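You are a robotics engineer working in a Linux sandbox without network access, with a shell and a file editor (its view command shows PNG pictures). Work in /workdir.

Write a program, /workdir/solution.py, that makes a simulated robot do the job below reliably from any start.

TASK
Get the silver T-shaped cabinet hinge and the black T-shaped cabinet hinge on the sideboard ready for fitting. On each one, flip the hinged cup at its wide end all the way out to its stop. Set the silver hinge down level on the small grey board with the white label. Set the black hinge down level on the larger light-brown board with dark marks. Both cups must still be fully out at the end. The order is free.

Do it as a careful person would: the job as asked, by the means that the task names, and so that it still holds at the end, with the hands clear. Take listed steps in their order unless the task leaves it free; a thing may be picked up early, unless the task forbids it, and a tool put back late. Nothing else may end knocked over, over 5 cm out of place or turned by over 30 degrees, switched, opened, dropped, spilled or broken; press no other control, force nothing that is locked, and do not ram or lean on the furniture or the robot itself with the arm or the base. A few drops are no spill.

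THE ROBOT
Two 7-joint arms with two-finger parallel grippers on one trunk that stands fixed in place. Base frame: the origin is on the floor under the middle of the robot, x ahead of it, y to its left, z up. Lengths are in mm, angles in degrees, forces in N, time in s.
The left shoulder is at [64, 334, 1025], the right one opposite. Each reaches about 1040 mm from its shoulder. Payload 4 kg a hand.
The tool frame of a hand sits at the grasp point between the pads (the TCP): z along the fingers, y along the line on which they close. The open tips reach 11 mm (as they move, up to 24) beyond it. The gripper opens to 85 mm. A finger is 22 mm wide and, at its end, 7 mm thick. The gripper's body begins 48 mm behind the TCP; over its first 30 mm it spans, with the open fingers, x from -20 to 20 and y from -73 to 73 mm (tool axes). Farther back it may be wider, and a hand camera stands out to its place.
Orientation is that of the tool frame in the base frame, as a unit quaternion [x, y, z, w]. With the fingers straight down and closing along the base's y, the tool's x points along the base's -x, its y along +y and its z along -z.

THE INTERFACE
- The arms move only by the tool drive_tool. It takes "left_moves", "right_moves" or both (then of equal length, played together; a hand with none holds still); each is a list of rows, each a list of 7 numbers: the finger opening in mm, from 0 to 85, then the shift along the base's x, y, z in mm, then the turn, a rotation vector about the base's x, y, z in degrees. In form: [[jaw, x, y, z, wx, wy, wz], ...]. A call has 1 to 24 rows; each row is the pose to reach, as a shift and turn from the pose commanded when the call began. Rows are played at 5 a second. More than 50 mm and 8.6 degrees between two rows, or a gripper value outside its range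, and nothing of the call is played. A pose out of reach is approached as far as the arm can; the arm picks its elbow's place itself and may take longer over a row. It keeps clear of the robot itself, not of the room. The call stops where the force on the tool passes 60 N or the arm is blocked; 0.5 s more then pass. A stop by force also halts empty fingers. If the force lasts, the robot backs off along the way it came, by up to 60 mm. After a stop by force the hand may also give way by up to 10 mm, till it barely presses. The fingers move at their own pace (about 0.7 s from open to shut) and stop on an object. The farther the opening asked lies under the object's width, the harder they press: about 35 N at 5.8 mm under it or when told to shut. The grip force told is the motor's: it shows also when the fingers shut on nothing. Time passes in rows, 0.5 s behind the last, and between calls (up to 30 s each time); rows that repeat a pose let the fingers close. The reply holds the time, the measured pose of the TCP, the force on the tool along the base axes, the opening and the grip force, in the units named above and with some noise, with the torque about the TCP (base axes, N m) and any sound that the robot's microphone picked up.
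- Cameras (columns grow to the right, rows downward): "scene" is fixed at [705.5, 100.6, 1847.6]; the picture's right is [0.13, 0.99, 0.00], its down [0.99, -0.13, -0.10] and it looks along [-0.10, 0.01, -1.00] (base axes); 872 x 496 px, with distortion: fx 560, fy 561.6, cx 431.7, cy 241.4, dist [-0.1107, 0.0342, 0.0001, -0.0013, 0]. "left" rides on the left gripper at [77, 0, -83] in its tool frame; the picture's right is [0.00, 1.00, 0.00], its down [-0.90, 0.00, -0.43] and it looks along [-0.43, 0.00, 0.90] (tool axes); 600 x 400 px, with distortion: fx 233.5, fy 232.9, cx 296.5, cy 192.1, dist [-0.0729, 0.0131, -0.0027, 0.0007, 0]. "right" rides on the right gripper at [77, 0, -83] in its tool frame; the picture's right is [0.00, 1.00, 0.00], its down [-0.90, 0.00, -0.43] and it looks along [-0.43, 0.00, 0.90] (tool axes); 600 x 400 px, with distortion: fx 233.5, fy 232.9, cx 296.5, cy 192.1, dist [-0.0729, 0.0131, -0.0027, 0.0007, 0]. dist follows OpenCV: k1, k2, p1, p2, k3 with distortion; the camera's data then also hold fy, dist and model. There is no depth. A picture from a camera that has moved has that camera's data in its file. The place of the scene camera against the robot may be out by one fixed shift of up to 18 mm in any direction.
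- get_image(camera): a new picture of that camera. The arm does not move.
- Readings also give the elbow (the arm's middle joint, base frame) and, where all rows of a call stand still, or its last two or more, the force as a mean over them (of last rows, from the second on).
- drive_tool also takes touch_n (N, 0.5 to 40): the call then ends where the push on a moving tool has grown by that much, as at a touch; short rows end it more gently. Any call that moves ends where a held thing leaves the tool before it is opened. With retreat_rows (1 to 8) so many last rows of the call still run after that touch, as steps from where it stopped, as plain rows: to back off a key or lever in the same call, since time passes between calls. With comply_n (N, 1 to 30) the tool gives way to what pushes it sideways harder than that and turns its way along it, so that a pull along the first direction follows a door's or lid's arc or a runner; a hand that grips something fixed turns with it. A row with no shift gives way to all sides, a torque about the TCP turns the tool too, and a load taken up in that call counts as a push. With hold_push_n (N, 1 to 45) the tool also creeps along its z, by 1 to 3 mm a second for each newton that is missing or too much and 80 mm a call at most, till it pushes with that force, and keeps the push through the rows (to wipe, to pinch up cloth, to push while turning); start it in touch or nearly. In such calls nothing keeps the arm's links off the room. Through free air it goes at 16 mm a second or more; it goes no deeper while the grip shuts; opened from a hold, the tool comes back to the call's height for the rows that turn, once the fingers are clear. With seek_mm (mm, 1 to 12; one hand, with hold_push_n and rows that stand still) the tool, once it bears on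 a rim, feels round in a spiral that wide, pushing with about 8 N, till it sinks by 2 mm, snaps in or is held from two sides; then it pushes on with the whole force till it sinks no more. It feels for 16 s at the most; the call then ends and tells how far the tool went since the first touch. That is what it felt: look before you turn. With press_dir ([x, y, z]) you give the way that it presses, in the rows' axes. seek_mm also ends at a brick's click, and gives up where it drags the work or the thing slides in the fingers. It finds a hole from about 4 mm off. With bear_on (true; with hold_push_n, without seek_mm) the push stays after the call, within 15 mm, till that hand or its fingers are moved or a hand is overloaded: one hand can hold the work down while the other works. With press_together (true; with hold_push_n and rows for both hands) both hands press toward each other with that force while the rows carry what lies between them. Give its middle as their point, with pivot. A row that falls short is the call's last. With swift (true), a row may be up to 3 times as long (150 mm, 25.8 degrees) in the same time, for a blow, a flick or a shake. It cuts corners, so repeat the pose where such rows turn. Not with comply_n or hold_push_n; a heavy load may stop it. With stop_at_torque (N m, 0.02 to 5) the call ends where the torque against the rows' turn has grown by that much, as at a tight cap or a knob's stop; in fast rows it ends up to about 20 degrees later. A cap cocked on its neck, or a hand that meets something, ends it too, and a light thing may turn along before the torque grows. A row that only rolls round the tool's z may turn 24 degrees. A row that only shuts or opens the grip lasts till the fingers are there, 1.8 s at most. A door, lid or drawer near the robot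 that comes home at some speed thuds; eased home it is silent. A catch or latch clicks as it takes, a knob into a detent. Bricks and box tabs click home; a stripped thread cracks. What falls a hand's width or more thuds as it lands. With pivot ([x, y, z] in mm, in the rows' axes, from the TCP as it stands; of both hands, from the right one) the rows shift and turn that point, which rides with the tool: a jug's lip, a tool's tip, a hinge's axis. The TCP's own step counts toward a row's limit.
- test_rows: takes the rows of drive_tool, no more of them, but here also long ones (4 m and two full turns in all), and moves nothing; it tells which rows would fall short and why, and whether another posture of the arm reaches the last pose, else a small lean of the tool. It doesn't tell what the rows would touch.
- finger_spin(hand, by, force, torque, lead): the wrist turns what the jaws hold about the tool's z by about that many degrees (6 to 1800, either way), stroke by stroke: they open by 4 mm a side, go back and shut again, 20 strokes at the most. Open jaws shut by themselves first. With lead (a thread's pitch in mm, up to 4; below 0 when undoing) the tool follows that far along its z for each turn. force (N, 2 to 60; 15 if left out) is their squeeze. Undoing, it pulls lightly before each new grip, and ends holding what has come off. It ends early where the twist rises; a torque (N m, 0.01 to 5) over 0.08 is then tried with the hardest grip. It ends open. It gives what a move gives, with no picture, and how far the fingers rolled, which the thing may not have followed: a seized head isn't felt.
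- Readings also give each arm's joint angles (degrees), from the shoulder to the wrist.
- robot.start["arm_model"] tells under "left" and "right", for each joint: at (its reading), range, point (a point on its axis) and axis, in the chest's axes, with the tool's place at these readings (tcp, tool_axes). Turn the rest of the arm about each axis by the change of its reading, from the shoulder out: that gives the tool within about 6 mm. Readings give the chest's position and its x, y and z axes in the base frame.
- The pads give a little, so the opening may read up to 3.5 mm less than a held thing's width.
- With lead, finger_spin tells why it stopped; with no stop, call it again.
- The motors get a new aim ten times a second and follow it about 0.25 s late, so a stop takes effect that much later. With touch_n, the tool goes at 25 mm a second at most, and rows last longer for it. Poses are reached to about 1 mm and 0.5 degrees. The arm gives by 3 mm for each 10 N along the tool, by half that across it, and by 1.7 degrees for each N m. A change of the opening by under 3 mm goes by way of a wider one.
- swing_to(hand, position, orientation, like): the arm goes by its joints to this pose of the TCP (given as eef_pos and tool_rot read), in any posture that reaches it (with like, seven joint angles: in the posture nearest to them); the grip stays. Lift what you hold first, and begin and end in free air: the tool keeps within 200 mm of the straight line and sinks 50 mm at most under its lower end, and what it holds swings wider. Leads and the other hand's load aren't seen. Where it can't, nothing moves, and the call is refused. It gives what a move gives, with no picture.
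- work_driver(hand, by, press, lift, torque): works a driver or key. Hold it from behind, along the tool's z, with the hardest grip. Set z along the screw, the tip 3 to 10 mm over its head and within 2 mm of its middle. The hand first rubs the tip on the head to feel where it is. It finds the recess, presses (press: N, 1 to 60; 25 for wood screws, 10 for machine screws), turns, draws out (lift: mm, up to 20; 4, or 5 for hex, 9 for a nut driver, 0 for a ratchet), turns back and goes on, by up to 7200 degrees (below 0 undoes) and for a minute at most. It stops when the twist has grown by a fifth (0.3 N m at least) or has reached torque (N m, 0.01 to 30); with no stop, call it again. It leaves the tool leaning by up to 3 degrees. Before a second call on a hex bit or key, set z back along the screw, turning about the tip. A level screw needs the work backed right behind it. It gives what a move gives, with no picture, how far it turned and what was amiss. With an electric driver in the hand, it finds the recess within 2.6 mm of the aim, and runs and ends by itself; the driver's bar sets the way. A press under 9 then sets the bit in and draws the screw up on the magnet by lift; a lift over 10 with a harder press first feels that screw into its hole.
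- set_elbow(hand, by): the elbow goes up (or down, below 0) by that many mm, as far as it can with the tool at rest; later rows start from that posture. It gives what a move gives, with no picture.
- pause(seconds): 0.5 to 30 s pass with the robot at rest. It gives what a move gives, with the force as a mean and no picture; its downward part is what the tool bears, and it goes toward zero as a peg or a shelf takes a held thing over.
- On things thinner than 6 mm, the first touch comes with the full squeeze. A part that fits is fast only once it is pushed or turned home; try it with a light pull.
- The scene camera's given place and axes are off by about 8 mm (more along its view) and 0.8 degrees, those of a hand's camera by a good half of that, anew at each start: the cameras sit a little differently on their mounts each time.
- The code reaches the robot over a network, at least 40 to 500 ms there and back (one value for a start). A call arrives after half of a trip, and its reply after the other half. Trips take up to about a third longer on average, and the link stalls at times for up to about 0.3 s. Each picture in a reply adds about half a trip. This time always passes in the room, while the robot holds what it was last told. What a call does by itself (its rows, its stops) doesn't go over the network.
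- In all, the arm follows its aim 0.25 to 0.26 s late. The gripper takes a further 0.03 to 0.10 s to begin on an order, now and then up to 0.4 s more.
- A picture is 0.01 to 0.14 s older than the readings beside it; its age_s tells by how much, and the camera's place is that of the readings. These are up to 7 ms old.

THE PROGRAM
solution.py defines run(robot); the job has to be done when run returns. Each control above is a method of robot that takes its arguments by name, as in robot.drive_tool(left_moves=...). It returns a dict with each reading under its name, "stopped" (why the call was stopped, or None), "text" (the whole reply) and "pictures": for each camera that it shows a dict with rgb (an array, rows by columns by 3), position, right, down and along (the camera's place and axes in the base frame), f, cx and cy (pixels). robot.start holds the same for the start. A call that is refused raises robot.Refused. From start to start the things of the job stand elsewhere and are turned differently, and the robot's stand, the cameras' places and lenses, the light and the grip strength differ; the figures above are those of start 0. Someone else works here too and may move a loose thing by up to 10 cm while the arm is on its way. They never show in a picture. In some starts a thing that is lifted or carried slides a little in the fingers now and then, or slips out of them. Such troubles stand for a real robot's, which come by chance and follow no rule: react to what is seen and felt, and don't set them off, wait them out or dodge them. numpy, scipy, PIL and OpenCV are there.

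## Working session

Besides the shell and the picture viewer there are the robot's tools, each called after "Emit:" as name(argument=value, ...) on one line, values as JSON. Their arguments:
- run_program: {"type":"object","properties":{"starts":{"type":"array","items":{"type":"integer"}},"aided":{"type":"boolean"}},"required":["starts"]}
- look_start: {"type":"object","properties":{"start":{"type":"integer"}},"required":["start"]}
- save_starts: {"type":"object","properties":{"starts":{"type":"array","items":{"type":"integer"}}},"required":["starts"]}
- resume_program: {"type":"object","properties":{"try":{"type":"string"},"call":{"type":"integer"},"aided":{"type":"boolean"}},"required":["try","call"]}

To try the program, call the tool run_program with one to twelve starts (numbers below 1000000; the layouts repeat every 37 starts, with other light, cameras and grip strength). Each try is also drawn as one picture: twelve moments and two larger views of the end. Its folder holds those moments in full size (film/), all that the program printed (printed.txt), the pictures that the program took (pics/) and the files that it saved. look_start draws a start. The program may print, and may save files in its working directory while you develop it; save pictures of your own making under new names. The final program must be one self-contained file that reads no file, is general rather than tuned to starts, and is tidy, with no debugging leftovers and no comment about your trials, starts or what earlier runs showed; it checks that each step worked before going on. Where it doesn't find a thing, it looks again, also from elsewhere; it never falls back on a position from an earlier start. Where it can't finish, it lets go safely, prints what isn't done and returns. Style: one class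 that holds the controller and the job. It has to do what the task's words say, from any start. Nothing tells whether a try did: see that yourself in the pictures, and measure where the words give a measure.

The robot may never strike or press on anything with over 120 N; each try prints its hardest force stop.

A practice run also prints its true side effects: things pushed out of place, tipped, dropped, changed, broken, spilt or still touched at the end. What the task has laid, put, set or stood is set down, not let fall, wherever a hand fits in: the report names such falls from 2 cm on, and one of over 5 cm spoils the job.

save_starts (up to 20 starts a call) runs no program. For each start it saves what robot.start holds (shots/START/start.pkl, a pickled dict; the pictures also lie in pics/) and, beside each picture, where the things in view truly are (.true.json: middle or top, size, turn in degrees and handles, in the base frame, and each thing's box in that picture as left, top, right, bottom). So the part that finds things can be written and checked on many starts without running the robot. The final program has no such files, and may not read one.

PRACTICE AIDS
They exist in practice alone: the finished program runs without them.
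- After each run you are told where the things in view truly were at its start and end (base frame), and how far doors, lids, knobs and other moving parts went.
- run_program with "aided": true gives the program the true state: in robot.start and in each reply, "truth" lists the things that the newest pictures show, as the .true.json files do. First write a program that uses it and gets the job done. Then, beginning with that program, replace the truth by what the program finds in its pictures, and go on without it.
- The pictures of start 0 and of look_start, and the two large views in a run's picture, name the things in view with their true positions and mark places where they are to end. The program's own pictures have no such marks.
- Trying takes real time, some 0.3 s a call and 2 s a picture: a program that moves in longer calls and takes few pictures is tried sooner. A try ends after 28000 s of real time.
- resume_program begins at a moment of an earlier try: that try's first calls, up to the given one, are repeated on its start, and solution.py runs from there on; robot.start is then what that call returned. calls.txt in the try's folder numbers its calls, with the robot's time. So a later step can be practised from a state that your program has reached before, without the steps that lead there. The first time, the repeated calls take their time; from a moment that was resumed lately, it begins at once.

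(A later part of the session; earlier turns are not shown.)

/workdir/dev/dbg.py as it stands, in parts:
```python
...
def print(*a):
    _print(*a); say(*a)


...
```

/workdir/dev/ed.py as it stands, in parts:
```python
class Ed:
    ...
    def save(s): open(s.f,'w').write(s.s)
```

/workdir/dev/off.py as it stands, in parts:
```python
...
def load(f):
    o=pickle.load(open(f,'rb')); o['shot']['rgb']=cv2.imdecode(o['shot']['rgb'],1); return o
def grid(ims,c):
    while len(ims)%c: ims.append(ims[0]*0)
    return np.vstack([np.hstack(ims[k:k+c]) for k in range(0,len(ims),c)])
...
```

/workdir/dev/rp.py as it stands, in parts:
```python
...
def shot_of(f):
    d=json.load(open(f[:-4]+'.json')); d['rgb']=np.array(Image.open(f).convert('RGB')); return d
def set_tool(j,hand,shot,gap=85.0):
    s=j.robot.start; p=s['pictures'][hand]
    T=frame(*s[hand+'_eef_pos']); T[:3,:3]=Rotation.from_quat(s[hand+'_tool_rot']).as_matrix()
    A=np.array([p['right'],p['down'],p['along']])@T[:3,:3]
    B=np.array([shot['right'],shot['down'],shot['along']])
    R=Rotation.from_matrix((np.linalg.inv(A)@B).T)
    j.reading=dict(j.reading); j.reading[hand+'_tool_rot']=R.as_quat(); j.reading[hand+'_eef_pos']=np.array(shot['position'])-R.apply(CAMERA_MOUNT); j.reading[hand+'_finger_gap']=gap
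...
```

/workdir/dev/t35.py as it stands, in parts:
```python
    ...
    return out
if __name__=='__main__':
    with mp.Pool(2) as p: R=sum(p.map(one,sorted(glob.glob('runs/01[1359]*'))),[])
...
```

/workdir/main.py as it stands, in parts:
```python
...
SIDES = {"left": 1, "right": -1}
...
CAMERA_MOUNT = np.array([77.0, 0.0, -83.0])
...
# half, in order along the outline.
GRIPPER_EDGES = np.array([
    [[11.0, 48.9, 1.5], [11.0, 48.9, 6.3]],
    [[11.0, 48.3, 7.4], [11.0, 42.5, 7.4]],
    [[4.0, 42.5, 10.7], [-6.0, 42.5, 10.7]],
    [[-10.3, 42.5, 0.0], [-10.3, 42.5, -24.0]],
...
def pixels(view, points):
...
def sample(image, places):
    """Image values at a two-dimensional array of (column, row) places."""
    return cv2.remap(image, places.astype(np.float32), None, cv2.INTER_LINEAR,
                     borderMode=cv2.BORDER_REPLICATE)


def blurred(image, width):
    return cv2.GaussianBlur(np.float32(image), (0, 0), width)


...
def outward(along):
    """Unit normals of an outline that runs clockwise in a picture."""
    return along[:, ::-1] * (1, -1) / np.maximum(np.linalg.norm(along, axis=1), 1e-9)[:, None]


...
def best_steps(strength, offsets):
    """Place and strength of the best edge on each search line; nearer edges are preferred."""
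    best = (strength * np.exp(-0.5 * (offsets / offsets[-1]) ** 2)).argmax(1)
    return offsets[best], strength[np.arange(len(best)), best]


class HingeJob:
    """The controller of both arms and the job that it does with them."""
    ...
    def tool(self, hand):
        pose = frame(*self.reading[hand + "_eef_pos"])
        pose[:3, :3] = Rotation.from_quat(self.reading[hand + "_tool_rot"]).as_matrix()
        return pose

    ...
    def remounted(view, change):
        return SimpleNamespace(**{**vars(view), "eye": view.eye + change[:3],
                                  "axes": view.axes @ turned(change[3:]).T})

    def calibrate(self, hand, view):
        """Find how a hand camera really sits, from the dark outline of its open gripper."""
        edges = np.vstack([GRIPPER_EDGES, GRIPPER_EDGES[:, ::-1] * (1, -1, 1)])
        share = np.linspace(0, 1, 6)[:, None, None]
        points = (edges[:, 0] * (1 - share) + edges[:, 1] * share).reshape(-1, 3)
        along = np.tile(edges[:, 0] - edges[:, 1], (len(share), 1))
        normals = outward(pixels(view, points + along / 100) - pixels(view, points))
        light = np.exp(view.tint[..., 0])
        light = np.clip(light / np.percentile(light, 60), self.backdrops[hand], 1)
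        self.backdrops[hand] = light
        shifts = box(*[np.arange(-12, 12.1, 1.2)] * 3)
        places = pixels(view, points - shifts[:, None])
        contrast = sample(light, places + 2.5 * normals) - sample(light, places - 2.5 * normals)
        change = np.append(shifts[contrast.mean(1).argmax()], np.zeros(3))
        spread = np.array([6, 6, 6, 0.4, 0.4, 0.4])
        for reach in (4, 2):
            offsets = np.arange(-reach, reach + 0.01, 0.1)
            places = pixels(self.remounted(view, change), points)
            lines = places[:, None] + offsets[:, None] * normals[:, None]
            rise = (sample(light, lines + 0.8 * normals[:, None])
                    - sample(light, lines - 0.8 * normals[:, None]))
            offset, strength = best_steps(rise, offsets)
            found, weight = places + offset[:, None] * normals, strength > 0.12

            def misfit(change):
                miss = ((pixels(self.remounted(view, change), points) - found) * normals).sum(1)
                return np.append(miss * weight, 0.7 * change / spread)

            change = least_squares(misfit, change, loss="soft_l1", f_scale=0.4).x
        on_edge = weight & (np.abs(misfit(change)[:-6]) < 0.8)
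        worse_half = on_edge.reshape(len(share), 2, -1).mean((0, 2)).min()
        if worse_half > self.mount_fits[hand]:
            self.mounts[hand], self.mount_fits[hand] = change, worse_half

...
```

```bash
cd /workdir && cat > dev/t42.py <<'EOF'
# pooled silhouettes and reference calibrations of all hand cameras seen so far
from dev.rp import *
import multiprocessing as mp
cv2.setNumThreads(1)
def one(a):
    d,hand=a; j=job(0); fs=sorted(glob.glob(d+f'/pics/*_{hand}.png'))
    if len(fs)<4: return None
    L=[]; 
    for f in fs:
        s=shot_of(f); light=np.exp(np.log(blurred(s['rgb'],0.6)+6).mean(2)); L.append(np.clip(light/np.percentile(light,60),0,1))
    s=shot_of(fs[0]); set_tool(j,hand,s); tool=j.tool(hand)
    view=SimpleNamespace(eye=CAMERA_MOUNT,axes=np.array([s['right'],s['down'],s['along']])@tool[:3,:3],dist=s['dist'],focal=np.array([s['f'],s['fy']]),centre=np.array([s['cx'],s['cy']]),gripper=[])
    # pictures with the gripper open: dark where the first one's fingers are
    L=np.array(L); base=L[:3].max(0); dark=(base<0.3); dark[:260]=0
    dark=cv2.erode(np.uint8(dark),np.ones((3,3),np.uint8))>0
    ok=[i for i,l in enumerate(L) if (l[dark]>0.6).mean()<0.03]
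    P=L[ok].max(0); view.tint=np.log(P)[...,None].repeat(3,2)
    j.mount_fits[hand]=0; j.calibrate(hand,view)
    return dict(d=d,hand=hand,view=view,P=np.float16(P),mount=j.mounts.get(hand),fit=j.mount_fits[hand],files=[fs[i] for i in ok],n=len(fs))
if __name__=='__main__':
    seen={}
    for d in sorted(glob.glob('runs/0*')):
        if d[5:8]>='009' and d[5:8] not in ('016','017'): seen[d.split('start')[1]]=d
    with mp.Pool(2) as p: R=[r for r in p.map(one,[(d,h) for d in seen.values() for h in SIDES]) if r]
    for r in R: del r['view'].tint
    pickle.dump(R,open('cams.pkl','wb'))
    print(len(R)); M=np.array([r['mount'] for r in R]); print(M.mean(0),M.std(0),M.min(0),M.max(0))
    for r in R:
        if r['fit']<0.95: print(r['d'],r['hand'],r['mount'],round(r['fit'],2),len(r['files']),r['n'])
    good=sorted([r for r in R if r['fit']>0.6],key=lambda r:r['mount'][2])
    ims=[cv2.resize(np.uint8(255*np.float32(r['P'][220:,60:540])),None,fx=2,fy=2,interpolation=cv2.INTER_CUBIC) for r in (good[0],good[len(good)//2],good[-2],good[-1])]
    cv2.imwrite('/tmp/sil.png',grid(ims,2))
EOF
OMP_NUM_THREADS=1 OPENBLAS_NUM_THREADS=1 python3 -m dev.t42
```

```text
104
[ 0.09  0.12  0.16 -0.17  0.03 -0.04] [3.37 2.7  5.03 0.25 0.34 0.25] [ -7.11  -5.45 -11.38  -0.73  -0.81  -0.71] [ 7.38  6.47 11.74  0.42  0.98  0.76]
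runs/009_start1 right [ 0.24 -3.73 -0.14 -0.32  0.98 -0.11] 0.75 26 27
runs/009_start2 left [-2.75 -1.22 -1.   -0.32  0.56 -0.06] 0.75 24 26
runs/009_start3 left [ 5.24 -1.18 -3.01 -0.25  0.64 -0.16] 0.75 13 14
runs/009_start3 right [-2.23 -0.72  7.97 -0.23 -0.09  0.07] 0.89 8 9
runs/009_start4 left [ 5.18 -0.17 -6.47 -0.07  0.34 -0.43] 0.75 16 18
runs/010_start11 left [ 1.    2.28  1.75 -0.39  0.01  0.76] 0.83 15 19
runs/010_start12 left [-4.98  1.82  9.09 -0.73  0.01  0.11] 0.89 7 8
runs/010_start5 right [ 0.04  0.19 -3.91 -0.15 -0.09 -0.71] 0.75 10 11
runs/010_start6 right [-2.49  1.75  6.7   0.17 -0.81  0.17] 0.92 13 14
runs/010_start7 left [-4.89  0.12  3.77 -0.16 -0.01 -0.47] 0.83 15 16
runs/010_start7 right [-0.27 -2.27  1.72 -0.08 -0.14  0.26] 0.5 4 4
runs/010_start9 left [-5.41  2.88 -1.68 -0.04  0.5   0.04] 0.81 8 9
runs/018_start13 left [ 1.67 -1.65  4.38 -0.31 -0.1  -0.06] 0.94 5 5
runs/012_start14 left [-3.76  2.77  9.46 -0.32  0.18 -0.22] 0.83 27 30
runs/012_start15 left [-2.07 -1.73  0.11  0.06  0.08  0.22] 0.5 17 17
runs/012_start16 left [-1.19 -2.    8.96 -0.16 -0.53  0.27] 0.86 5 5
runs/011_start17 right [ 4.09  1.98  0.83  0.09 -0.06  0.7 ] 0.86 20 22
runs/011_start18 left [ 3.65 -0.26 -4.21 -0.2   0.02  0.34] 0.72 18 20
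runs/011_start18 right [ 4.53 -4.49 -2.42 -0.71 -0.02 -0.07] 0.78 23 25
runs/012_start19 left [-2.73 -0.38  0.    0.05  0.    0.29] 0.92 14 15
runs/012_start19 right [ 3.31 -0.68  3.19 -0.08  0.13 -0.6 ] 0.94 13 14
runs/012_start38 right [-5.66  0.15  6.84 -0.02  0.25 -0.03] 0.64 22 24
runs/012_start39 left [ 2.88  4.49 -1.02 -0.01  0.5   0.12] 0.81 26 28
runs/014_start40 left [ 2.95 -0.57 -1.95 -0.15 -0.23 -0.13] 0.89 13 13
runs/018_start41 left [ 0.24 -0.62 -2.69 -0.38  0.16 -0.11] 0.83 9 21
runs/013_start42 left [ 1.58  3.04  3.47 -0.3   0.15 -0.18] 0.94 5 5
runs/013_start42 right [ 7.38 -5.15  0.42 -0.18  0.06 -0.23] 0.69 20 22
runs/013_start43 right [-2.71  5.55  4.39  0.07 -0.51 -0.11] 0.94 18 21
runs/013_start44 left [ 1.07 -3.71  0.89 -0.15  0.23 -0.1 ] 0.72 22 23
runs/013_start44 right [ 3.04  2.92  0.44 -0.37 -0.22  0.46] 0.86 5 6
runs/013_start45 left [-2.47 -2.68 -5.92 -0.12  0.82  0.28] 0.75 10 10
runs/014_start47 left [-1.65  3.07  4.71 -0.04  0.48 -0.59] 0.94 23 25
runs/013_start55 left [ 2.85 -5.22 -4.    0.04  0.06  0.08] 0.72 16 17
runs/013_start55 right [-2.52 -2.5   2.11 -0.61  0.01 -0.13] 0.78 10 11
runs/014_start54 left [-0.31  4.55 -2.29 -0.07 -0.58  0.19] 0.89 5 5
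runs/014_start54 right [-5.92 -5.03 -0.18 -0.54  0.56  0.01] 0.78 17 19
runs/018_start48 left [ 1.32  2.14 -6.42 -0.24  0.39 -0.07] 0.56 21 21
runs/015_start49 left [-1.71  0.69  7.78  0.12  0.05 -0.16] 0.89 5 6
runs/019_start51 left [ 5.22 -1.67 -3.72  0.02  0.44 -0.07] 0.78 7 8
runs/018_start52 left [-2.34  0.34  3.79 -0.21  0.31 -0.05] 0.92 5 5
runs/015_start56 left [ 1.95  1.09 -3.62 -0.3   0.13  0.07] 0.75 9 13
runs/015_start75 right [-0.82 -1.44  6.39 -0.27 -0.05 -0.5 ] 0.61 12 13
runs/019_start76 left [-1.69  5.71 -3.15 -0.66 -0.05 -0.01] 0.78 18 20
runs/019_start77 left [-1.67  3.84 11.38 -0.09 -0.11  0.08] 0.61 11 11
runs/019_start78 left [ 1.42  4.27 -6.9   0.03  0.04  0.13] 0.72 23 25
runs/020_start79 left [-3.77  0.78 -1.82 -0.43  0.54  0.07] 0.75 9 10
runs/020_start79 right [-3.74 -3.15 10.86 -0.44 -0.08 -0.07] 0.39 11 12
runs/019_start81 left [-1.11  4.76  8.71  0.13  0.19 -0.2 ] 0.61 18 19
runs/019_start81 right [-7.11 -0.2  11.74 -0.07  0.02 -0.  ] 0.14 4 4
runs/020_start83 left [ 0.98  0.82  2.14  0.03  0.09 -0.12] 0.86 18 20
runs/020_start85 left [ 0.68  3.64  6.03 -0.58 -0.45 -0.09] 0.72 16 21
runs/020_start86 left [-5.57 -1.84  4.55  0.07  0.15 -0.48] 0.75 8 9
runs/020_start86 right [ 2.77 -0.56 -3.05 -0.66  0.92  0.05] 0.75 14 15
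runs/020_start87 left [ 4.35  1.05 -4.32  0.23  0.63 -0.27] 0.75 8 9
runs/020_start87 right [ 4.33  2.98 -2.85 -0.27  0.06  0.15] 0.89 10 11
runs/020_start88 left [-0.57  0.09  4.04 -0.42 -0.06  0.29] 0.94 8 9
runs/020_start89 left [-0.44  0.17 -1.75 -0.6  -0.08 -0.3 ] 0.75 14 15
runs/021_start20 left [-2.06  0.78 11.72 -0.22 -0.15 -0.01] 0.67 17 19
runs/021_start20 right [ 0.45  0.88 -1.19  0.1  -0.41 -0.14] 0.89 8 9
runs/021_start21 left [-3.57  1.18  7.12  0.1   0.12 -0.36] 0.64 11 12
runs/021_start21 right [-3.71  1.39  0.38  0.07  0.31  0.07] 0.72 10 11
runs/021_start22 left [ 2.87  0.61 -2.24 -0.3   0.17 -0.28] 0.75 17 19
runs/021_start23 left [ 1.09  0.71  0.66  0.   -0.01 -0.3 ] 0.92 7 8
runs/021_start24 left [ 4.1  -1.85 -4.36 -0.27  0.38 -0.11] 0.83 22 24
runs/021_start25 left [-0.73  2.37  7.04 -0.15 -0.14  0.06] 0.67 25 27
```

View /tmp/sil.png

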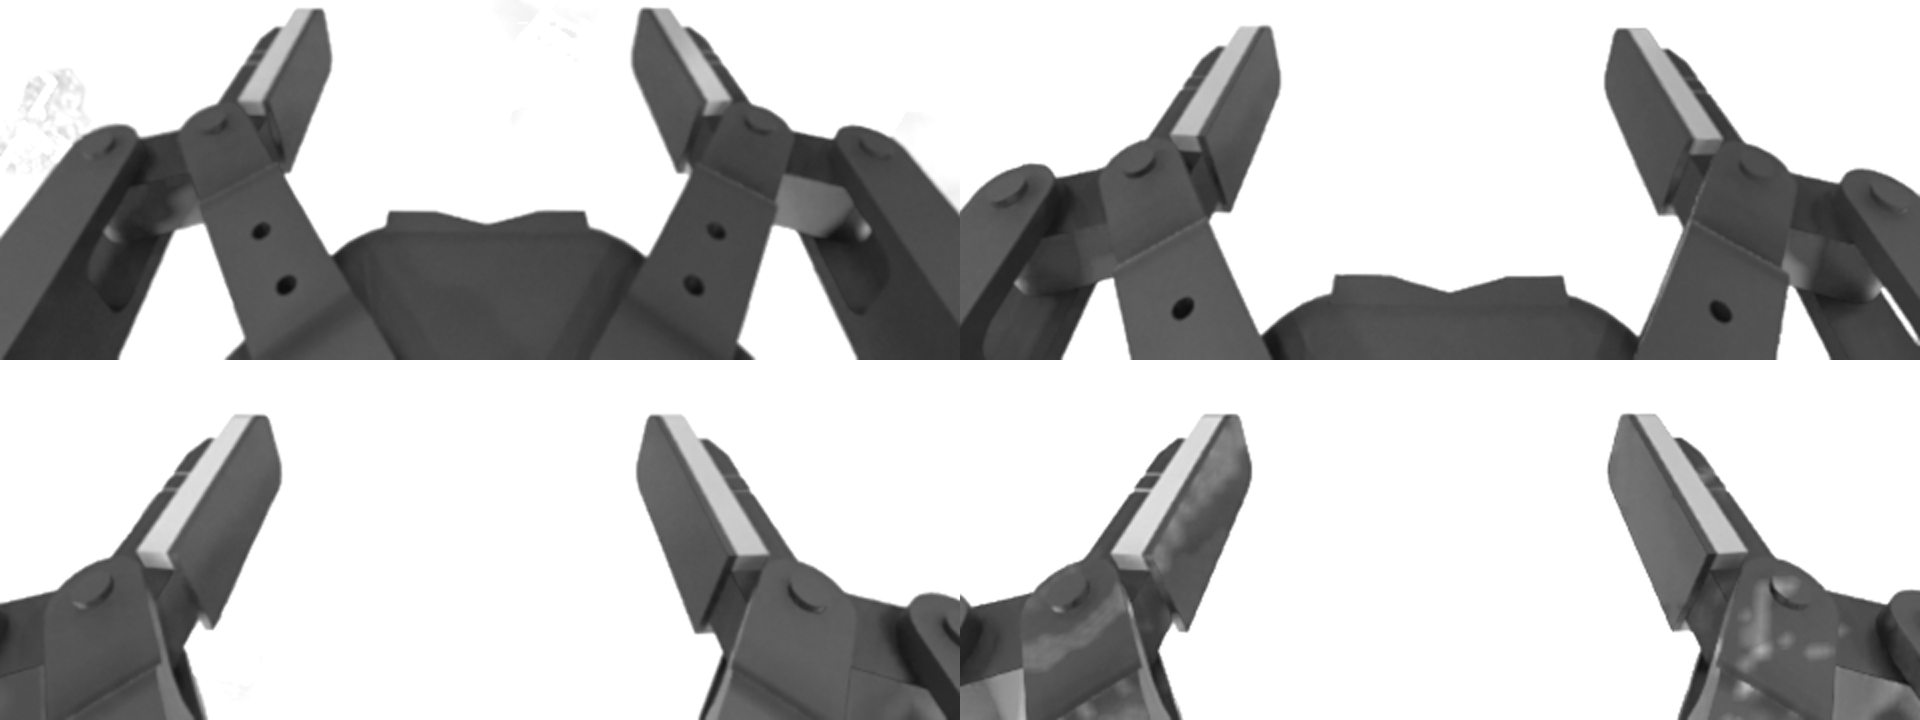

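```bash
cd /workdir && cat > dev/t43.py <<'EOF'
from dev.rp import *
import multiprocessing as mp
cv2.setNumThreads(1)
R=pickle.load(open('cams.pkl','rb'))
def lightof(f):
    s=shot_of(f); return np.log(blurred(s['rgb'],0.6)+6).mean(2)
def one(r):
    j=job(0); v=r['view']; h=r['hand']; seq=[]
    for f in r['files'][:7]:
        v.tint=lightof(f)[...,None]
        if j.mount_fits[h]<0.97: j.calibrate(h,v); P=j.backdrops[h]
    del v.tint
    return dict(r,P=np.float16(P),mount=j.mounts.get(h),fit=j.mount_fits[h])
if __name__=='__main__':
    with mp.Pool(2) as p: Q=p.map(one,R)
    pickle.dump(Q,open('cams2.pkl','wb'))
    print(np.sort([r['fit'] for r in Q]))
EOF
cat > dev/t44.py <<'EOF'
from dev.rp import *
Q=[r for r in pickle.load(open('cams2.pkl','rb')) if r['fit']>=0.8]
for r in Q: r['v']=HingeJob.remounted(r['view'],r['mount']); r['L']=np.float32(r['P'])
print(len(Q))
r0=min(Q,key=lambda r:np.linalg.norm(r['mount'][:3])); print(r0['d'],r0['hand'],r0['mount'])
S=6; img=cv2.resize(np.uint8(255*r0['L'][230:400,40:300]),None,fx=S,fy=S,interpolation=cv2.INTER_CUBIC); img=cv2.cvtColor(img,cv2.COLOR_GRAY2BGR)
for c in range(40,300,10): cv2.line(img,((c-40)*S+3,0),((c-40)*S+3,10),(0,0,255)); cv2.putText(img,str(c),((c-40)*S-10,25),0,0.4,(0,0,255))
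for c in range(230,400,10): cv2.line(img,(0,(c-230)*S+3),(10,(c-230)*S+3),(0,0,255)); cv2.putText(img,str(c),(12,(c-230)*S+8),0,0.4,(0,0,255))
cv2.imwrite('/tmp/sil.png',img)
EOF
export OMP_NUM_THREADS=1 OPENBLAS_NUM_THREADS=1; python3 -m dev.t43; python3 -m dev.t44
```

```text
[0.61 0.64 0.67 0.67 0.67 0.67 0.69 0.72 0.75 0.75 0.75 0.75 0.75 0.75 0.75 0.75 0.75 0.78 0.78 0.78 0.81 0.81 0.81 0.83 0.83 0.83 0.83 0.83 0.86 0.86 0.86 0.89 0.89 0.89 0.89 0.89 0.89 0.89 0.92
 0.92 0.92 0.92 0.92 0.92 0.94 0.94 0.94 0.94 0.97 0.97 0.97 0.97 0.97 0.97 0.97 0.97 0.97 0.97 0.97 0.97 0.97 0.97 0.97 0.97 0.97 0.97 0.97 0.97 0.97 0.97 1.   1.   1.   1.   1.   1.   1.   1.
 1.   1.   1.   1.   1.   1.   1.   1.   1.   1.   1.   1.   1.   1.   1.   1.   1.   1.   1.   1.   1.   1.   1.   1.   1.   1.  ]
84
runs/012_start15 right [ 0.4  -0.01  0.81  0.04 -0.95  0.04]
```

View /tmp/sil.png

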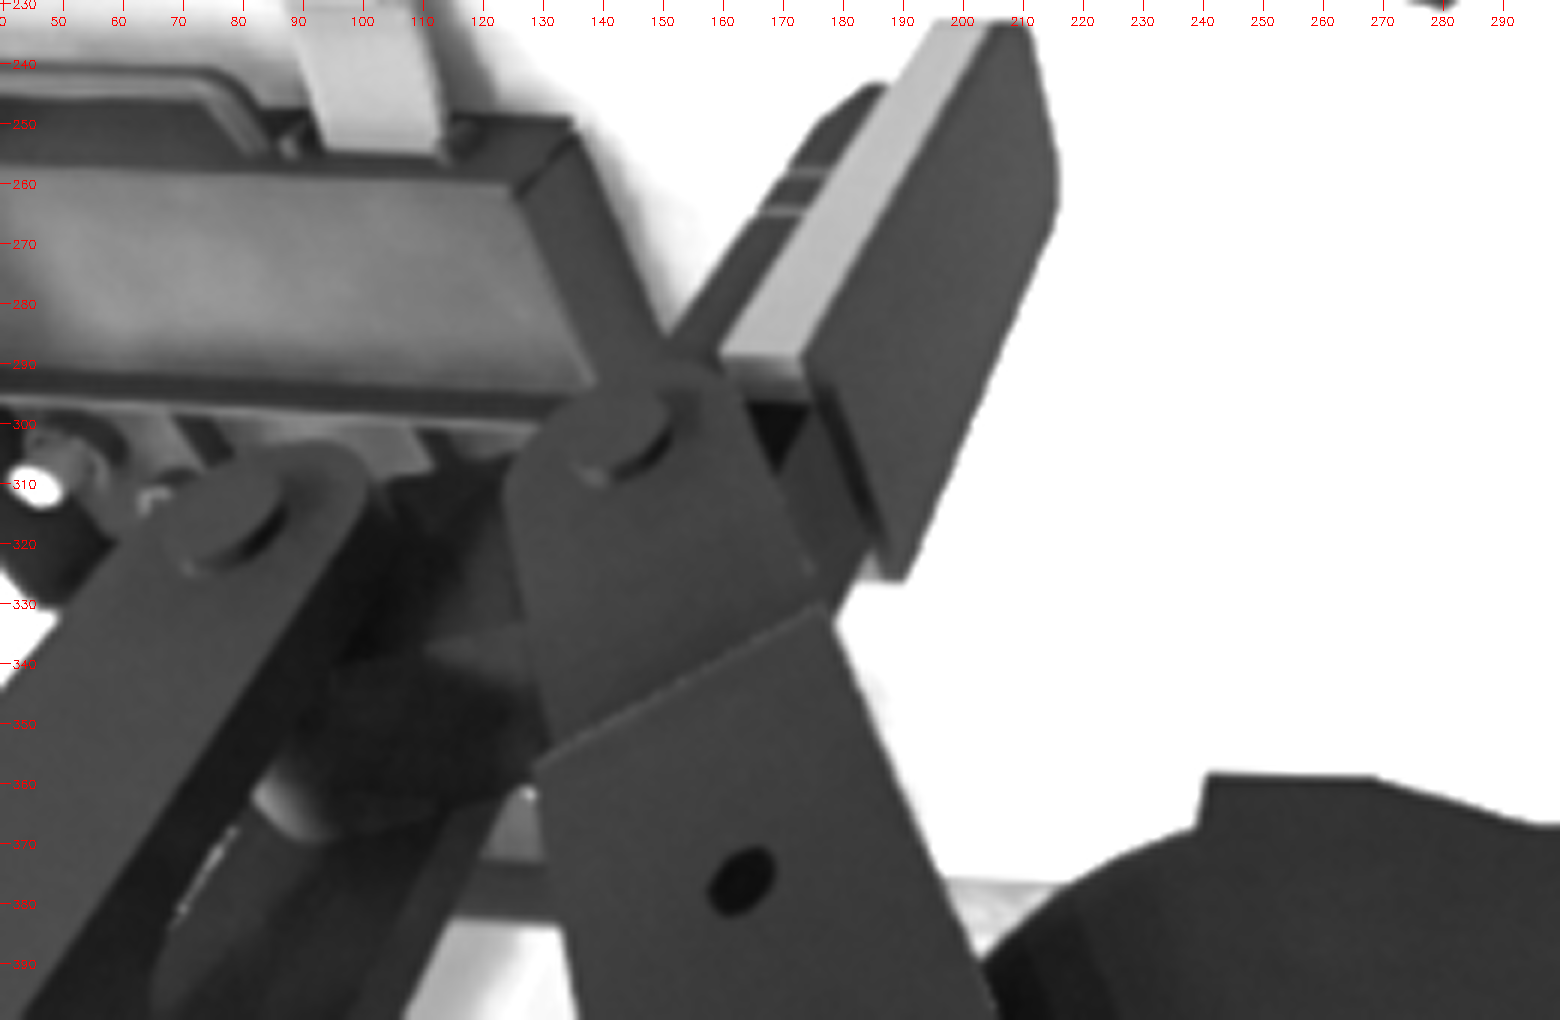

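```bash
cd /workdir && cat > dev/t45.py <<'EOF'
from dev.rp import *
Q=[r for r in pickle.load(open('cams2.pkl','rb')) if r['fit']>=0.8]
for r in Q: r['v']=HingeJob.remounted(r['view'],r['mount']); r['L']=np.float32(r['P'])
r0=min(Q,key=lambda r:np.linalg.norm(r['mount'][:3])); v0=r0['v']
def back(px,x):
    return np.array([x,*least_squares(lambda q:pixels(v0,np.array([[x,*q]]))[0]-px,[-50,-20]).x])*(1,-1,1)
share=np.linspace(0,1,6)[:,None,None]
def pts(e):
    e=e[None]; edges=np.vstack([e,e[:,::-1]*(1,-1,1)])
    return (edges[:,0]*(1-share)+edges[:,1]*share).reshape(-1,3), np.tile(edges[:,0]-edges[:,1],(6,1))
for name,a,b in (('link',(108,309),(121,306)),('back',(154,281),(163,268))):
  for x0 in (5,9):
    e=np.array([back(a,x0),back(b,x0)])
    for reach in (3,2,1.5,1.5):
        P,A=pts(e); obs=[]
        for r in Q:
            v=r['v']; pl=pixels(v,P); n=outward(pixels(v,P+A/100)-pl); off=np.arange(-reach,reach+.01,.1)
            lines=pl[:,None]+off[:,None]*n[:,None]
            o,s=best_steps(sample(r['L'],lines+.8*n[:,None])-sample(r['L'],lines-.8*n[:,None]),off)
            obs.append((v,pl+o[:,None]*n,n,s>0.2))
        def res(q):
            P,_=pts(q.reshape(2,3))
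            return np.concatenate([(((pixels(v,P)-f)*n).sum(1))[w] for v,f,n,w in obs]+[(q-e.ravel())*.3])
        s=least_squares(res,e.ravel(),loss='soft_l1',f_scale=.3); e=s.x.reshape(2,3)
    print(name,e.ravel(),'n',len(s.fun),'of',12*len(Q),'med',np.median(np.abs(s.fun)).round(2),'<0.8',(np.abs(s.fun)<.8).mean().round(2))
EOF
export OMP_NUM_THREADS=1 OPENBLAS_NUM_THREADS=1; python3 -m dev.t45
```

```text
link [  6.05  67.35 -32.34   6.08  63.32 -30.9 ] n 899 of 1008 med 0.2 <0.8 1.0
link [  5.97  64.57 -31.28   6.57  60.68 -30.32] n 904 of 1008 med 0.2 <0.8 0.98
back [  7.15  55.76 -17.35   7.08  55.68 -10.19] n 965 of 1008 med 0.19 <0.8 1.0
back [  7.3   55.61 -21.01   7.19  55.69 -14.1 ] n 964 of 1008 med 0.19 <0.8 1.0
```

```bash
cd /workdir && cp main.py dev/main_v6.py && python3 - <<'EOF'
s=open('main.py').read()
s=s.replace("""GRIPPER_EDGES = np.array([
""","""GRIPPER_EDGES = np.array([
    [[6.1, 66.8, -32.1], [6.2, 61.5, -30.5]],
    [[7.2, 55.7, -19.0], [7.1, 55.7, -11.0]],
""")
s=s.replace("np.arange(-12, 12.1, 1.2)","np.arange(-15, 15.1, 1.2)")
s=s.replace("""            found, weight = places + offset[:, None] * normals, strength > 0.12
""","""            found, seen = places + offset[:, None] * normals, places[:, 1] < len(light) - 4
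            weight = seen & (strength > 0.12)
""")
s=s.replace("""        worse_half = on_edge.reshape(len(share), 2, -1).mean((0, 2)).min()
""","""        hits, counts = np.reshape([on_edge, seen], (2, len(share), 2, -1)).sum((1, 3))
        worse_half = (hits / counts).min()
""")
open('main.py','w').write(s)
EOF
cat > dev/t46.py <<'EOF'
from dev.rp import *
import multiprocessing as mp, importlib
cv2.setNumThreads(1)
R=pickle.load(open('cams.pkl','rb'))
def lightof(f):
    s=shot_of(f); return np.log(blurred(s['rgb'],0.6)+6).mean(2)
def one(r):
    out={}
    Ls=[lightof(f)[...,None] for f in r['files'][:7]]
    for key,mod in (('old','dev.main_v6'),('new','main')):
        m=importlib.import_module(mod); rb=R_(); rb.start=pickle.load(open('shots/0/start.pkl','rb')); j=m.HingeJob(rb)
        v=r['view']; h=r['hand']; seq=[]
        for L in Ls:
            v.tint=L; j.mount_fits[h]=-1; j.calibrate(h,v); seq.append((j.mount_fits[h],j.mounts[h]))
        out[key]=seq
    return out
from dev.off import R as R_
if __name__=='__main__':
    with mp.Pool(2) as p: Q=p.map(one,R)
    pickle.dump(Q,open('calseq.pkl','wb'))
EOF
cat > dev/t47.py <<'EOF'
from dev.rp import *
R=pickle.load(open('cams.pkl','rb')); Q=pickle.load(open('calseq.pkl','rb'))
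P=np.array([[0,0,90.],[0,0,170.]])
def err(v,a,b):
    va,vb=HingeJob.remounted(v,a),HingeJob.remounted(v,b)
    return np.linalg.norm((P-va.eye)@va.axes.T-(P-vb.eye)@vb.axes.T,axis=1)[0]
for key in ('old','new'):
    T=[]
    for r,q in zip(R,Q):
        ref=max(q['new'],key=first)
        for k,(f,m) in enumerate(q[key]): T.append((f,err(r['view'],m,ref[1]),k,ref[1][2]))
    T=np.array(T); print(key)
    for a,b in zip((-1,.4,.5,.6,.65,.7,.75,.8,.9),(.4,.5,.6,.65,.7,.75,.8,.9,1.1)):
        S=T[(T[:,0]>a)&(T[:,0]<=b),1]
        if len(S): print('  fit %.2f-%.2f n %3d  err med %.1f p90 %.1f max %.1f'%(a,b,len(S),np.median(S),np.percentile(S,90),S.max()))
    for thr in (.6,.7,.75,.8):
        n=[next((k for k,(f,m) in enumerate(q[key]) if f>thr),9) for q in Q]; print('  first picture over',thr,np.bincount(n))
    print('  best',np.sort([max(f for f,m in q[key]) for q in Q])[:25])
EOF
export OMP_NUM_THREADS=1 OPENBLAS_NUM_THREADS=1; time python3 -m dev.t46; python3 -m dev.t47
```

```text
old
  fit -1.00-0.40 n   4  err med 4.4 p90 7.5 max 7.6
  fit 0.40-0.50 n   5  err med 3.8 p90 8.7 max 11.7
  fit 0.50-0.60 n   7  err med 0.3 p90 5.6 max 6.9
  fit 0.60-0.65 n  24  err med 0.6 p90 1.2 max 6.9
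  fit 0.65-0.70 n  39  err med 0.3 p90 1.1 max 1.4
  fit 0.70-0.75 n  84  err med 0.2 p90 0.5 max 0.8
  fit 0.75-0.80 n  24  err med 0.2 p90 0.4 max 0.7
  fit 0.80-0.90 n 144  err med 0.2 p90 0.4 max 0.8
  fit 0.90-1.10 n 368  err med 0.1 p90 0.3 max 0.4
  first picture over 0.6 [93 10  1]
  first picture over 0.7 [72 20  5  0  0  0  0  0  0  7]
  first picture over 0.75 [63 15  7  2  0  0  0  0  0 17]
  first picture over 0.8 [60 14  8  2  0  0  0  0  0 20]
  best [0.61 0.64 0.67 0.67 0.67 0.67 0.69 0.72 0.75 0.75 0.75 0.75 0.75 0.75 0.75 0.75 0.75 0.78 0.78 0.78 0.81 0.81 0.81 0.83 0.83]
new
  fit -1.00-0.40 n   5  err med 0.8 p90 1.4 max 1.4
  fit 0.40-0.50 n   3  err med 0.2 p90 0.5 max 0.6
  fit 0.50-0.60 n   2  err med 0.3 p90 0.3 max 0.4
  fit 0.60-0.65 n  19  err med 0.3 p90 0.6 max 0.9
  fit 0.65-0.70 n   7  err med 0.4 p90 0.5 max 0.5
  fit 0.70-0.75 n  20  err med 0.1 p90 0.6 max 0.9
  fit 0.75-0.80 n  44  err med 0.2 p90 0.4 max 0.9
  fit 0.80-0.90 n 156  err med 0.1 p90 0.4 max 0.9
  fit 0.90-1.10 n 443  err med 0.1 p90 0.2 max 0.5
  first picture over 0.6 [98  6]
  first picture over 0.7 [75 27  2]
  first picture over 0.75 [67 29  7  0  0  0  0  0  0  1]
  first picture over 0.8 [57 31  9  2  0  1  0  0  0  4]
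  best [0.75 0.77 0.78 0.79 0.81 0.81 0.81 0.81 0.81 0.81 0.81 0.81 0.81 0.83 0.85 0.85 0.85 0.85 0.88 0.88 0.88 0.88 0.88 0.88 0.9 ]
real	4m28.983s
user	7m17.996s
sys	1m14.624s
```

```bash
cd /workdir && export OMP_NUM_THREADS=1 OPENBLAS_NUM_THREADS=1; python3 -m dev.t40 | head -30; for s in 24 25; do echo == $s; awk '{printf "%s:%s:%s  ", $1,$2,substr($4,1,2); if (NR%12==0) print ""}' runs/021_start$s/calls.txt; echo; done
cat > dev/sheet.py <<'EOF'
import sys,glob,os
from PIL import Image,ImageDraw
fs=[f for f in sorted(glob.glob(sys.argv[1]+'/pics/*.png')) if 'scene' not in f and not os.path.basename(f).startswith('000')]
c=6; W=Image.new('RGB',(320*c,213*((len(fs)+c-1)//c)))
for i,f in enumerate(fs):
    im=Image.open(f).resize((320,213)); ImageDraw.Draw(im).text((3,3),os.path.basename(f),fill=(255,255,0)); W.paste(im,(320*(i%c),213*(i//c)))
W.save(sys.argv[2])
EOF
python3 dev/sheet.py runs/021_start24 /tmp/s24.png; python3 dev/sheet.py runs/021_start25 /tmp/s25.png
```

```text
000_left {} {'left': 0.6, 'right': 0.6}
000_right {'right': array([ 0.71,  0.96, -1.16,  0.21, -0.5 , -0.19])} {'left': 0.6, 'right': np.float64(0.8541666666666666)}
010_left [-1.35  0.63 12.84 -0.33 -0.94  0.02] 0.8055555555555556
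   (array([610.75, 131.11, 920.53, -64.34,   0.  ,   0.  ,   0.  ]), np.float64(1.0), np.float64(1.0))
    914 (np.float64(1.0), array([612.01, 131.17, 914.  , -64.4 ,   0.  ,   0.  ,   0.  ]))
    917 (np.float64(1.0), array([611.01, 131.42, 917.  , -64.41,   0.  ,   0.  ,   0.  ]))
    920 (np.float64(1.0), array([610.8 , 131.18, 920.  , -64.34,   0.  ,   0.  ,   0.  ]))
    923 (np.float64(1.0), array([610.55, 130.87, 923.  , -64.31,   0.  ,   0.  ,   0.  ]))
    926 (np.float64(1.0), array([609.83, 131.04, 926.  , -64.31,   0.  ,   0.  ,   0.  ]))
015_left [-1.37  0.65 12.75 -0.33 -0.88  0.01] 0.9722222222222222
   (array([ 940.33,   58.87,  919.14, -140.45,    0.  ,    0.  ,    0.  ]), np.float64(1.0), np.float64(1.0))
    914 (np.float64(1.0), array([ 941.  ,   58.17,  914.  , -140.37,    0.  ,    0.  ,    0.  ]))
    917 (np.float64(1.0), array([ 940.97,   58.75,  917.  , -140.38,    0.  ,    0.  ,    0.  ]))
    920 (np.float64(1.0), array([ 940.05,   58.96,  920.  , -140.46,    0.  ,    0.  ,    0.  ]))
    923 (np.float64(1.0), array([ 939.65,   59.26,  923.  , -140.49,    0.  ,    0.  ,    0.  ]))
    926 (np.float64(1.0), array([ 940.04,   59.49,  926.  , -140.48,    0.  ,    0.  ,    0.  ]))
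020_left [-1.37  0.65 12.75 -0.33 -0.88  0.01] 0.9722222222222222
    914 (np.float64(0.7837837837837838), array([ 837.1 ,  261.2 ,  914.  , -100.45,    0.  ,    0.  ,    0.  ]))
    917 (np.float64(0.8198198198198198), array([ 835.46,  260.59,  917.  , -100.77,    0.  ,    0.  ,    0.  ]))
    920 (np.float64(0.8738738738738738), array([ 833.95,  260.01,  920.  , -101.01,    0.  ,    0.  ,    0.  ]))
    923 (np.float64(0.8918918918918919), array([ 832.4 ,  259.42,  923.  , -101.16,    0.  ,    0.  ,    0.  ]))
    926 (np.float64(0.9009009009009009), array([ 830.92,  258.68,  926.  , -101.48,    0.  ,    0.  ,    0.  ]))
027_right [ 0.81  1.03 -1.1   0.24 -0.57 -0.17] 0.9166666666666666
    914 (np.float64(0.9914529914529915), array([ 677.37, -106.22,  914.  ,  -93.11,    0.  ,    0.  ,    0.  ]))
    917 (np.float64(0.9829059829059829), array([ 677.16, -107.08,  917.  ,  -93.12,    0.  ,    0.  ,    0.  ]))
    920 (np.float64(0.9914529914529915), array([ 676.93, -107.87,  920.  ,  -92.95,    0.  ,    0.  ,    0.  ]))
    923 (np.float64(0.9743589743589743), array([ 676.67, -108.76,  923.  ,  -92.79,    0.  ,    0.  ,    0.  ]))
    926 (np.float64(0.8803418803418803), array([ 676.42, -109.75,  926.  ,  -92.65,    0.  ,    0.  ,    0.  ]))
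035_left [-1.37  0.65 12.75 -0.33 -0.88  0.01] 0.9722222222222222
    914 (np.float64(0.9035087719298246), array([836.04, 260.64, 914.  , -99.8 ,   0.  ,   0.  ,   0.  ]))
== 24
1:9.2:sw  2:16.9:sw  3:17.0:ge  4:44.9:sw  5:45.0:te  6:46.0:pa  7:46.1:ge  8:56.6:sw  9:56.7:te  10:57.8:pa  11:57.9:ge  12:62.8:sw  
13:62.8:te  14:63.9:pa  15:64.0:ge  16:73.0:sw  17:73.1:te  18:74.2:pa  19:74.2:ge  20:78.6:sw  21:78.7:te  22:79.9:dr  23:80.9:pa  24:81.0:ge  
25:83.0:dr  26:86.0:dr  27:87.5:dr  28:89.9:dr  29:91.3:dr  30:93.1:dr  31:94.6:dr  32:96.8:dr  33:98.2:dr  34:100.0:dr  35:101.6:dr  36:103.8:dr  
37:105.1:dr  38:106.3:dr  39:107.5:dr  40:108.6:pa  41:108.8:ge  42:116.7:dr  43:119.5:dr  44:120.9:dr  45:123.1:dr  46:124.5:dr  47:125.7:dr  48:126.7:dr  
49:127.7:pa  50:127.8:ge  51:133.1:dr  52:134.5:sw  53:134.5:te  54:135.7:dr  55:136.8:pa  56:136.9:ge  57:168.2:dr  58:171.0:dr  59:172.6:dr  60:175.1:dr  
61:175.9:dr  62:177.5:dr  63:178.7:dr  64:180.0:dr  65:181.1:pa  66:181.1:ge  67:193.3:dr  68:194.4:sw  69:194.5:te  70:195.9:dr  71:196.9:pa  72:197.0:ge  
73:228.3:dr  74:231.3:dr  75:232.9:dr  76:235.4:dr  77:236.2:dr  78:237.8:dr  79:238.8:dr  80:239.8:dr  81:240.8:pa  82:240.9:ge  83:252.5:dr  84:253.6:sw  
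85:253.7:te  86:254.9:dr  87:256.0:pa  88:256.0:ge  89:287.4:dr  90:290.2:dr  91:291.8:dr  92:295.6:dr  93:296.7:pa  94:296.8:ge  95:298.1:dr  96:301.3:dr  
97:302.7:dr  98:303.9:dr  99:305.1:dr  100:306.2:pa  101:306.3:ge  102:308.7:dr  103:310.6:sw  104:310.7:te  105:311.8:dr  106:312.9:pa  107:313.0:ge  108:314.9:dr  
109:317.7:dr  110:319.3:dr  111:321.5:dr  112:322.9:dr  113:324.1:dr  114:325.0:dr  115:326.1:pa  116:326.2:ge  117:331.2:dr  118:337.6:sw  119:343.8:sw  120:343.9:te  
121:345.1:dr  122:346.1:pa  123:346.2:ge  124:347.9:dr  125:350.8:dr  126:352.4:dr  127:357.8:dr  128:359.2:dr  129:361.0:dr  130:363.6:dr  131:365.0:dr  132:366.2:dr  
133:367.5:dr  134:368.6:pa  135:368.6:ge  136:370.9:dr  137:373.0:sw  138:373.1:te  139:374.3:dr  140:375.5:pa  141:375.6:ge  142:377.2:dr  143:380.2:dr  144:381.8:dr  
145:383.9:dr  146:385.3:dr  147:387.1:dr  148:388.5:dr  149:390.7:dr  150:392.1:dr  151:393.9:dr  152:395.4:dr  153:397.6:dr  154:399.0:dr  155:400.2:dr  156:401.4:dr  
157:402.5:pa  158:402.6:ge  159:404.1:dr  160:407.1:dr  161:408.7:dr  162:410.9:dr  163:412.3:dr  164:413.5:dr  165:414.8:dr  166:415.9:pa  167:415.9:ge  168:419.8:dr  
169:425.3:sw  170:431.3:sw  171:431.5:te  172:432.7:dr  173:433.8:pa  174:433.9:ge  175:435.9:dr  176:438.7:dr  177:440.3:dr  178:444.7:dr  179:445.5:dr  180:447.1:dr  
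181:448.1:dr  182:449.1:dr  183:450.2:pa  184:450.3:ge  185:460.6:dr  186:462.3:sw  187:462.4:te  188:463.7:dr  189:464.8:pa  190:464.8:ge  191:467.0:dr  192:469.9:dr  
193:471.6:dr  194:476.6:dr  195:477.7:pa  196:477.8:ge  197:479.1:dr  198:482.7:dr  199:484.2:dr  200:485.4:dr  201:486.7:dr  202:487.8:pa  203:487.9:ge  204:490.3:dr  
205:493.3:sw  206:493.4:te  207:494.4:pa  208:494.5:ge  209:498.5:sw  210:498.5:te  211:499.6:pa  212:499.7:ge  213:504.8:sw  
== 25
1:8.9:sw  2:16.8:sw  3:17.1:ge  4:44.6:sw  5:45.0:te  6:46.4:pa  7:46.7:ge  8:49.7:sw  9:50.2:te  10:51.5:pa  11:52.0:ge  12:56.7:sw  
13:57.1:te  14:58.4:pa  15:58.7:ge  16:62.1:sw  17:62.4:te  18:63.7:pa  19:64.0:ge  20:69.8:sw  21:70.1:te  22:71.5:dr  23:72.8:pa  24:73.1:ge  
25:75.5:dr  26:78.8:dr  27:80.3:dr  28:81.7:dr  29:83.2:dr  30:84.6:pa  31:84.8:ge  32:93.3:dr  33:94.8:sw  34:95.1:te  35:96.6:dr  36:98.0:pa  
37:98.3:ge  38:100.6:dr  39:103.8:dr  40:105.7:dr  41:108.2:dr  42:109.8:dr  43:111.8:dr  44:113.5:dr  45:115.9:dr  46:117.5:dr  47:119.6:dr  48:121.9:dr  
49:124.3:dr  50:126.0:dr  51:127.4:dr  52:128.8:dr  53:130.1:pa  54:130.5:ge  55:132.8:dr  56:136.1:dr  57:137.7:dr  58:140.2:dr  59:141.8:dr  60:143.3:dr  
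61:144.9:dr  62:146.2:pa  63:146.6:ge  64:151.9:dr  65:153.7:sw  66:154.1:te  67:155.5:dr  68:156.9:pa  69:157.1:ge  70:159.5:dr  71:162.5:dr  72:164.3:dr  
73:167.3:dr  74:168.3:dr  75:170.2:dr  76:171.6:dr  77:172.8:dr  78:174.1:pa  79:174.4:ge  80:186.1:dr  81:189.7:sw  82:190.0:te  83:191.4:dr  84:192.8:pa  
85:193.1:ge  86:195.6:dr  87:198.7:dr  88:200.5:dr  89:204.8:dr  90:205.8:dr  91:207.7:dr  92:209.1:dr  93:210.3:dr  94:211.7:pa  95:212.0:ge  96:243.7:dr  
97:245.8:sw  98:246.1:te  99:247.5:dr  100:248.8:pa  101:249.1:ge  102:251.6:dr  103:254.8:dr  104:256.6:dr  105:260.8:dr  106:262.1:pa  107:262.4:ge  108:264.2:dr  
109:268.1:dr  110:269.8:dr  111:271.3:dr  112:272.3:dr  113:273.6:pa  114:273.9:ge  115:276.2:dr  116:278.0:sw  117:278.4:te  118:279.8:dr  119:281.1:pa  120:281.5:ge  
121:283.8:dr  122:287.0:dr  123:288.8:dr  124:291.3:dr  125:292.9:dr  126:294.4:dr  127:295.4:dr  128:296.7:pa  129:297.0:ge  130:299.1:dr  131:301.6:sw  132:301.9:te  
133:303.4:dr  134:304.7:pa  135:305.1:ge  136:312.8:dr  137:316.0:dr  138:317.6:dr  139:320.1:dr  140:321.7:dr  141:323.7:dr  142:325.3:dr  143:328.5:dr  144:330.1:dr  
145:333.0:dr  146:334.6:dr  147:337.1:dr  148:338.8:dr  149:340.2:dr  150:341.7:dr  151:343.0:pa  152:343.3:ge  153:345.5:dr  154:348.8:dr  155:350.4:dr  156:352.9:dr  
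157:354.6:dr  158:356.0:dr  159:357.1:dr  160:358.4:pa  161:358.7:ge  162:362.8:dr  163:366.1:sw  164:366.5:te  165:367.9:dr  166:369.3:pa  167:369.6:ge  168:371.7:dr  
169:374.9:dr  170:376.8:dr  171:382.9:dr  172:384.2:pa  173:384.6:ge  174:386.2:dr  175:390.2:dr  176:391.9:dr  177:393.3:dr  178:394.9:dr  179:396.2:pa  180:396.6:ge  
181:406.9:dr  182:411.2:sw  183:411.5:te  184:412.8:pa  185:413.2:ge  186:419.5:sw  187:419.8:te  188:421.1:pa  189:421.5:ge  190:432.7:sw  
```

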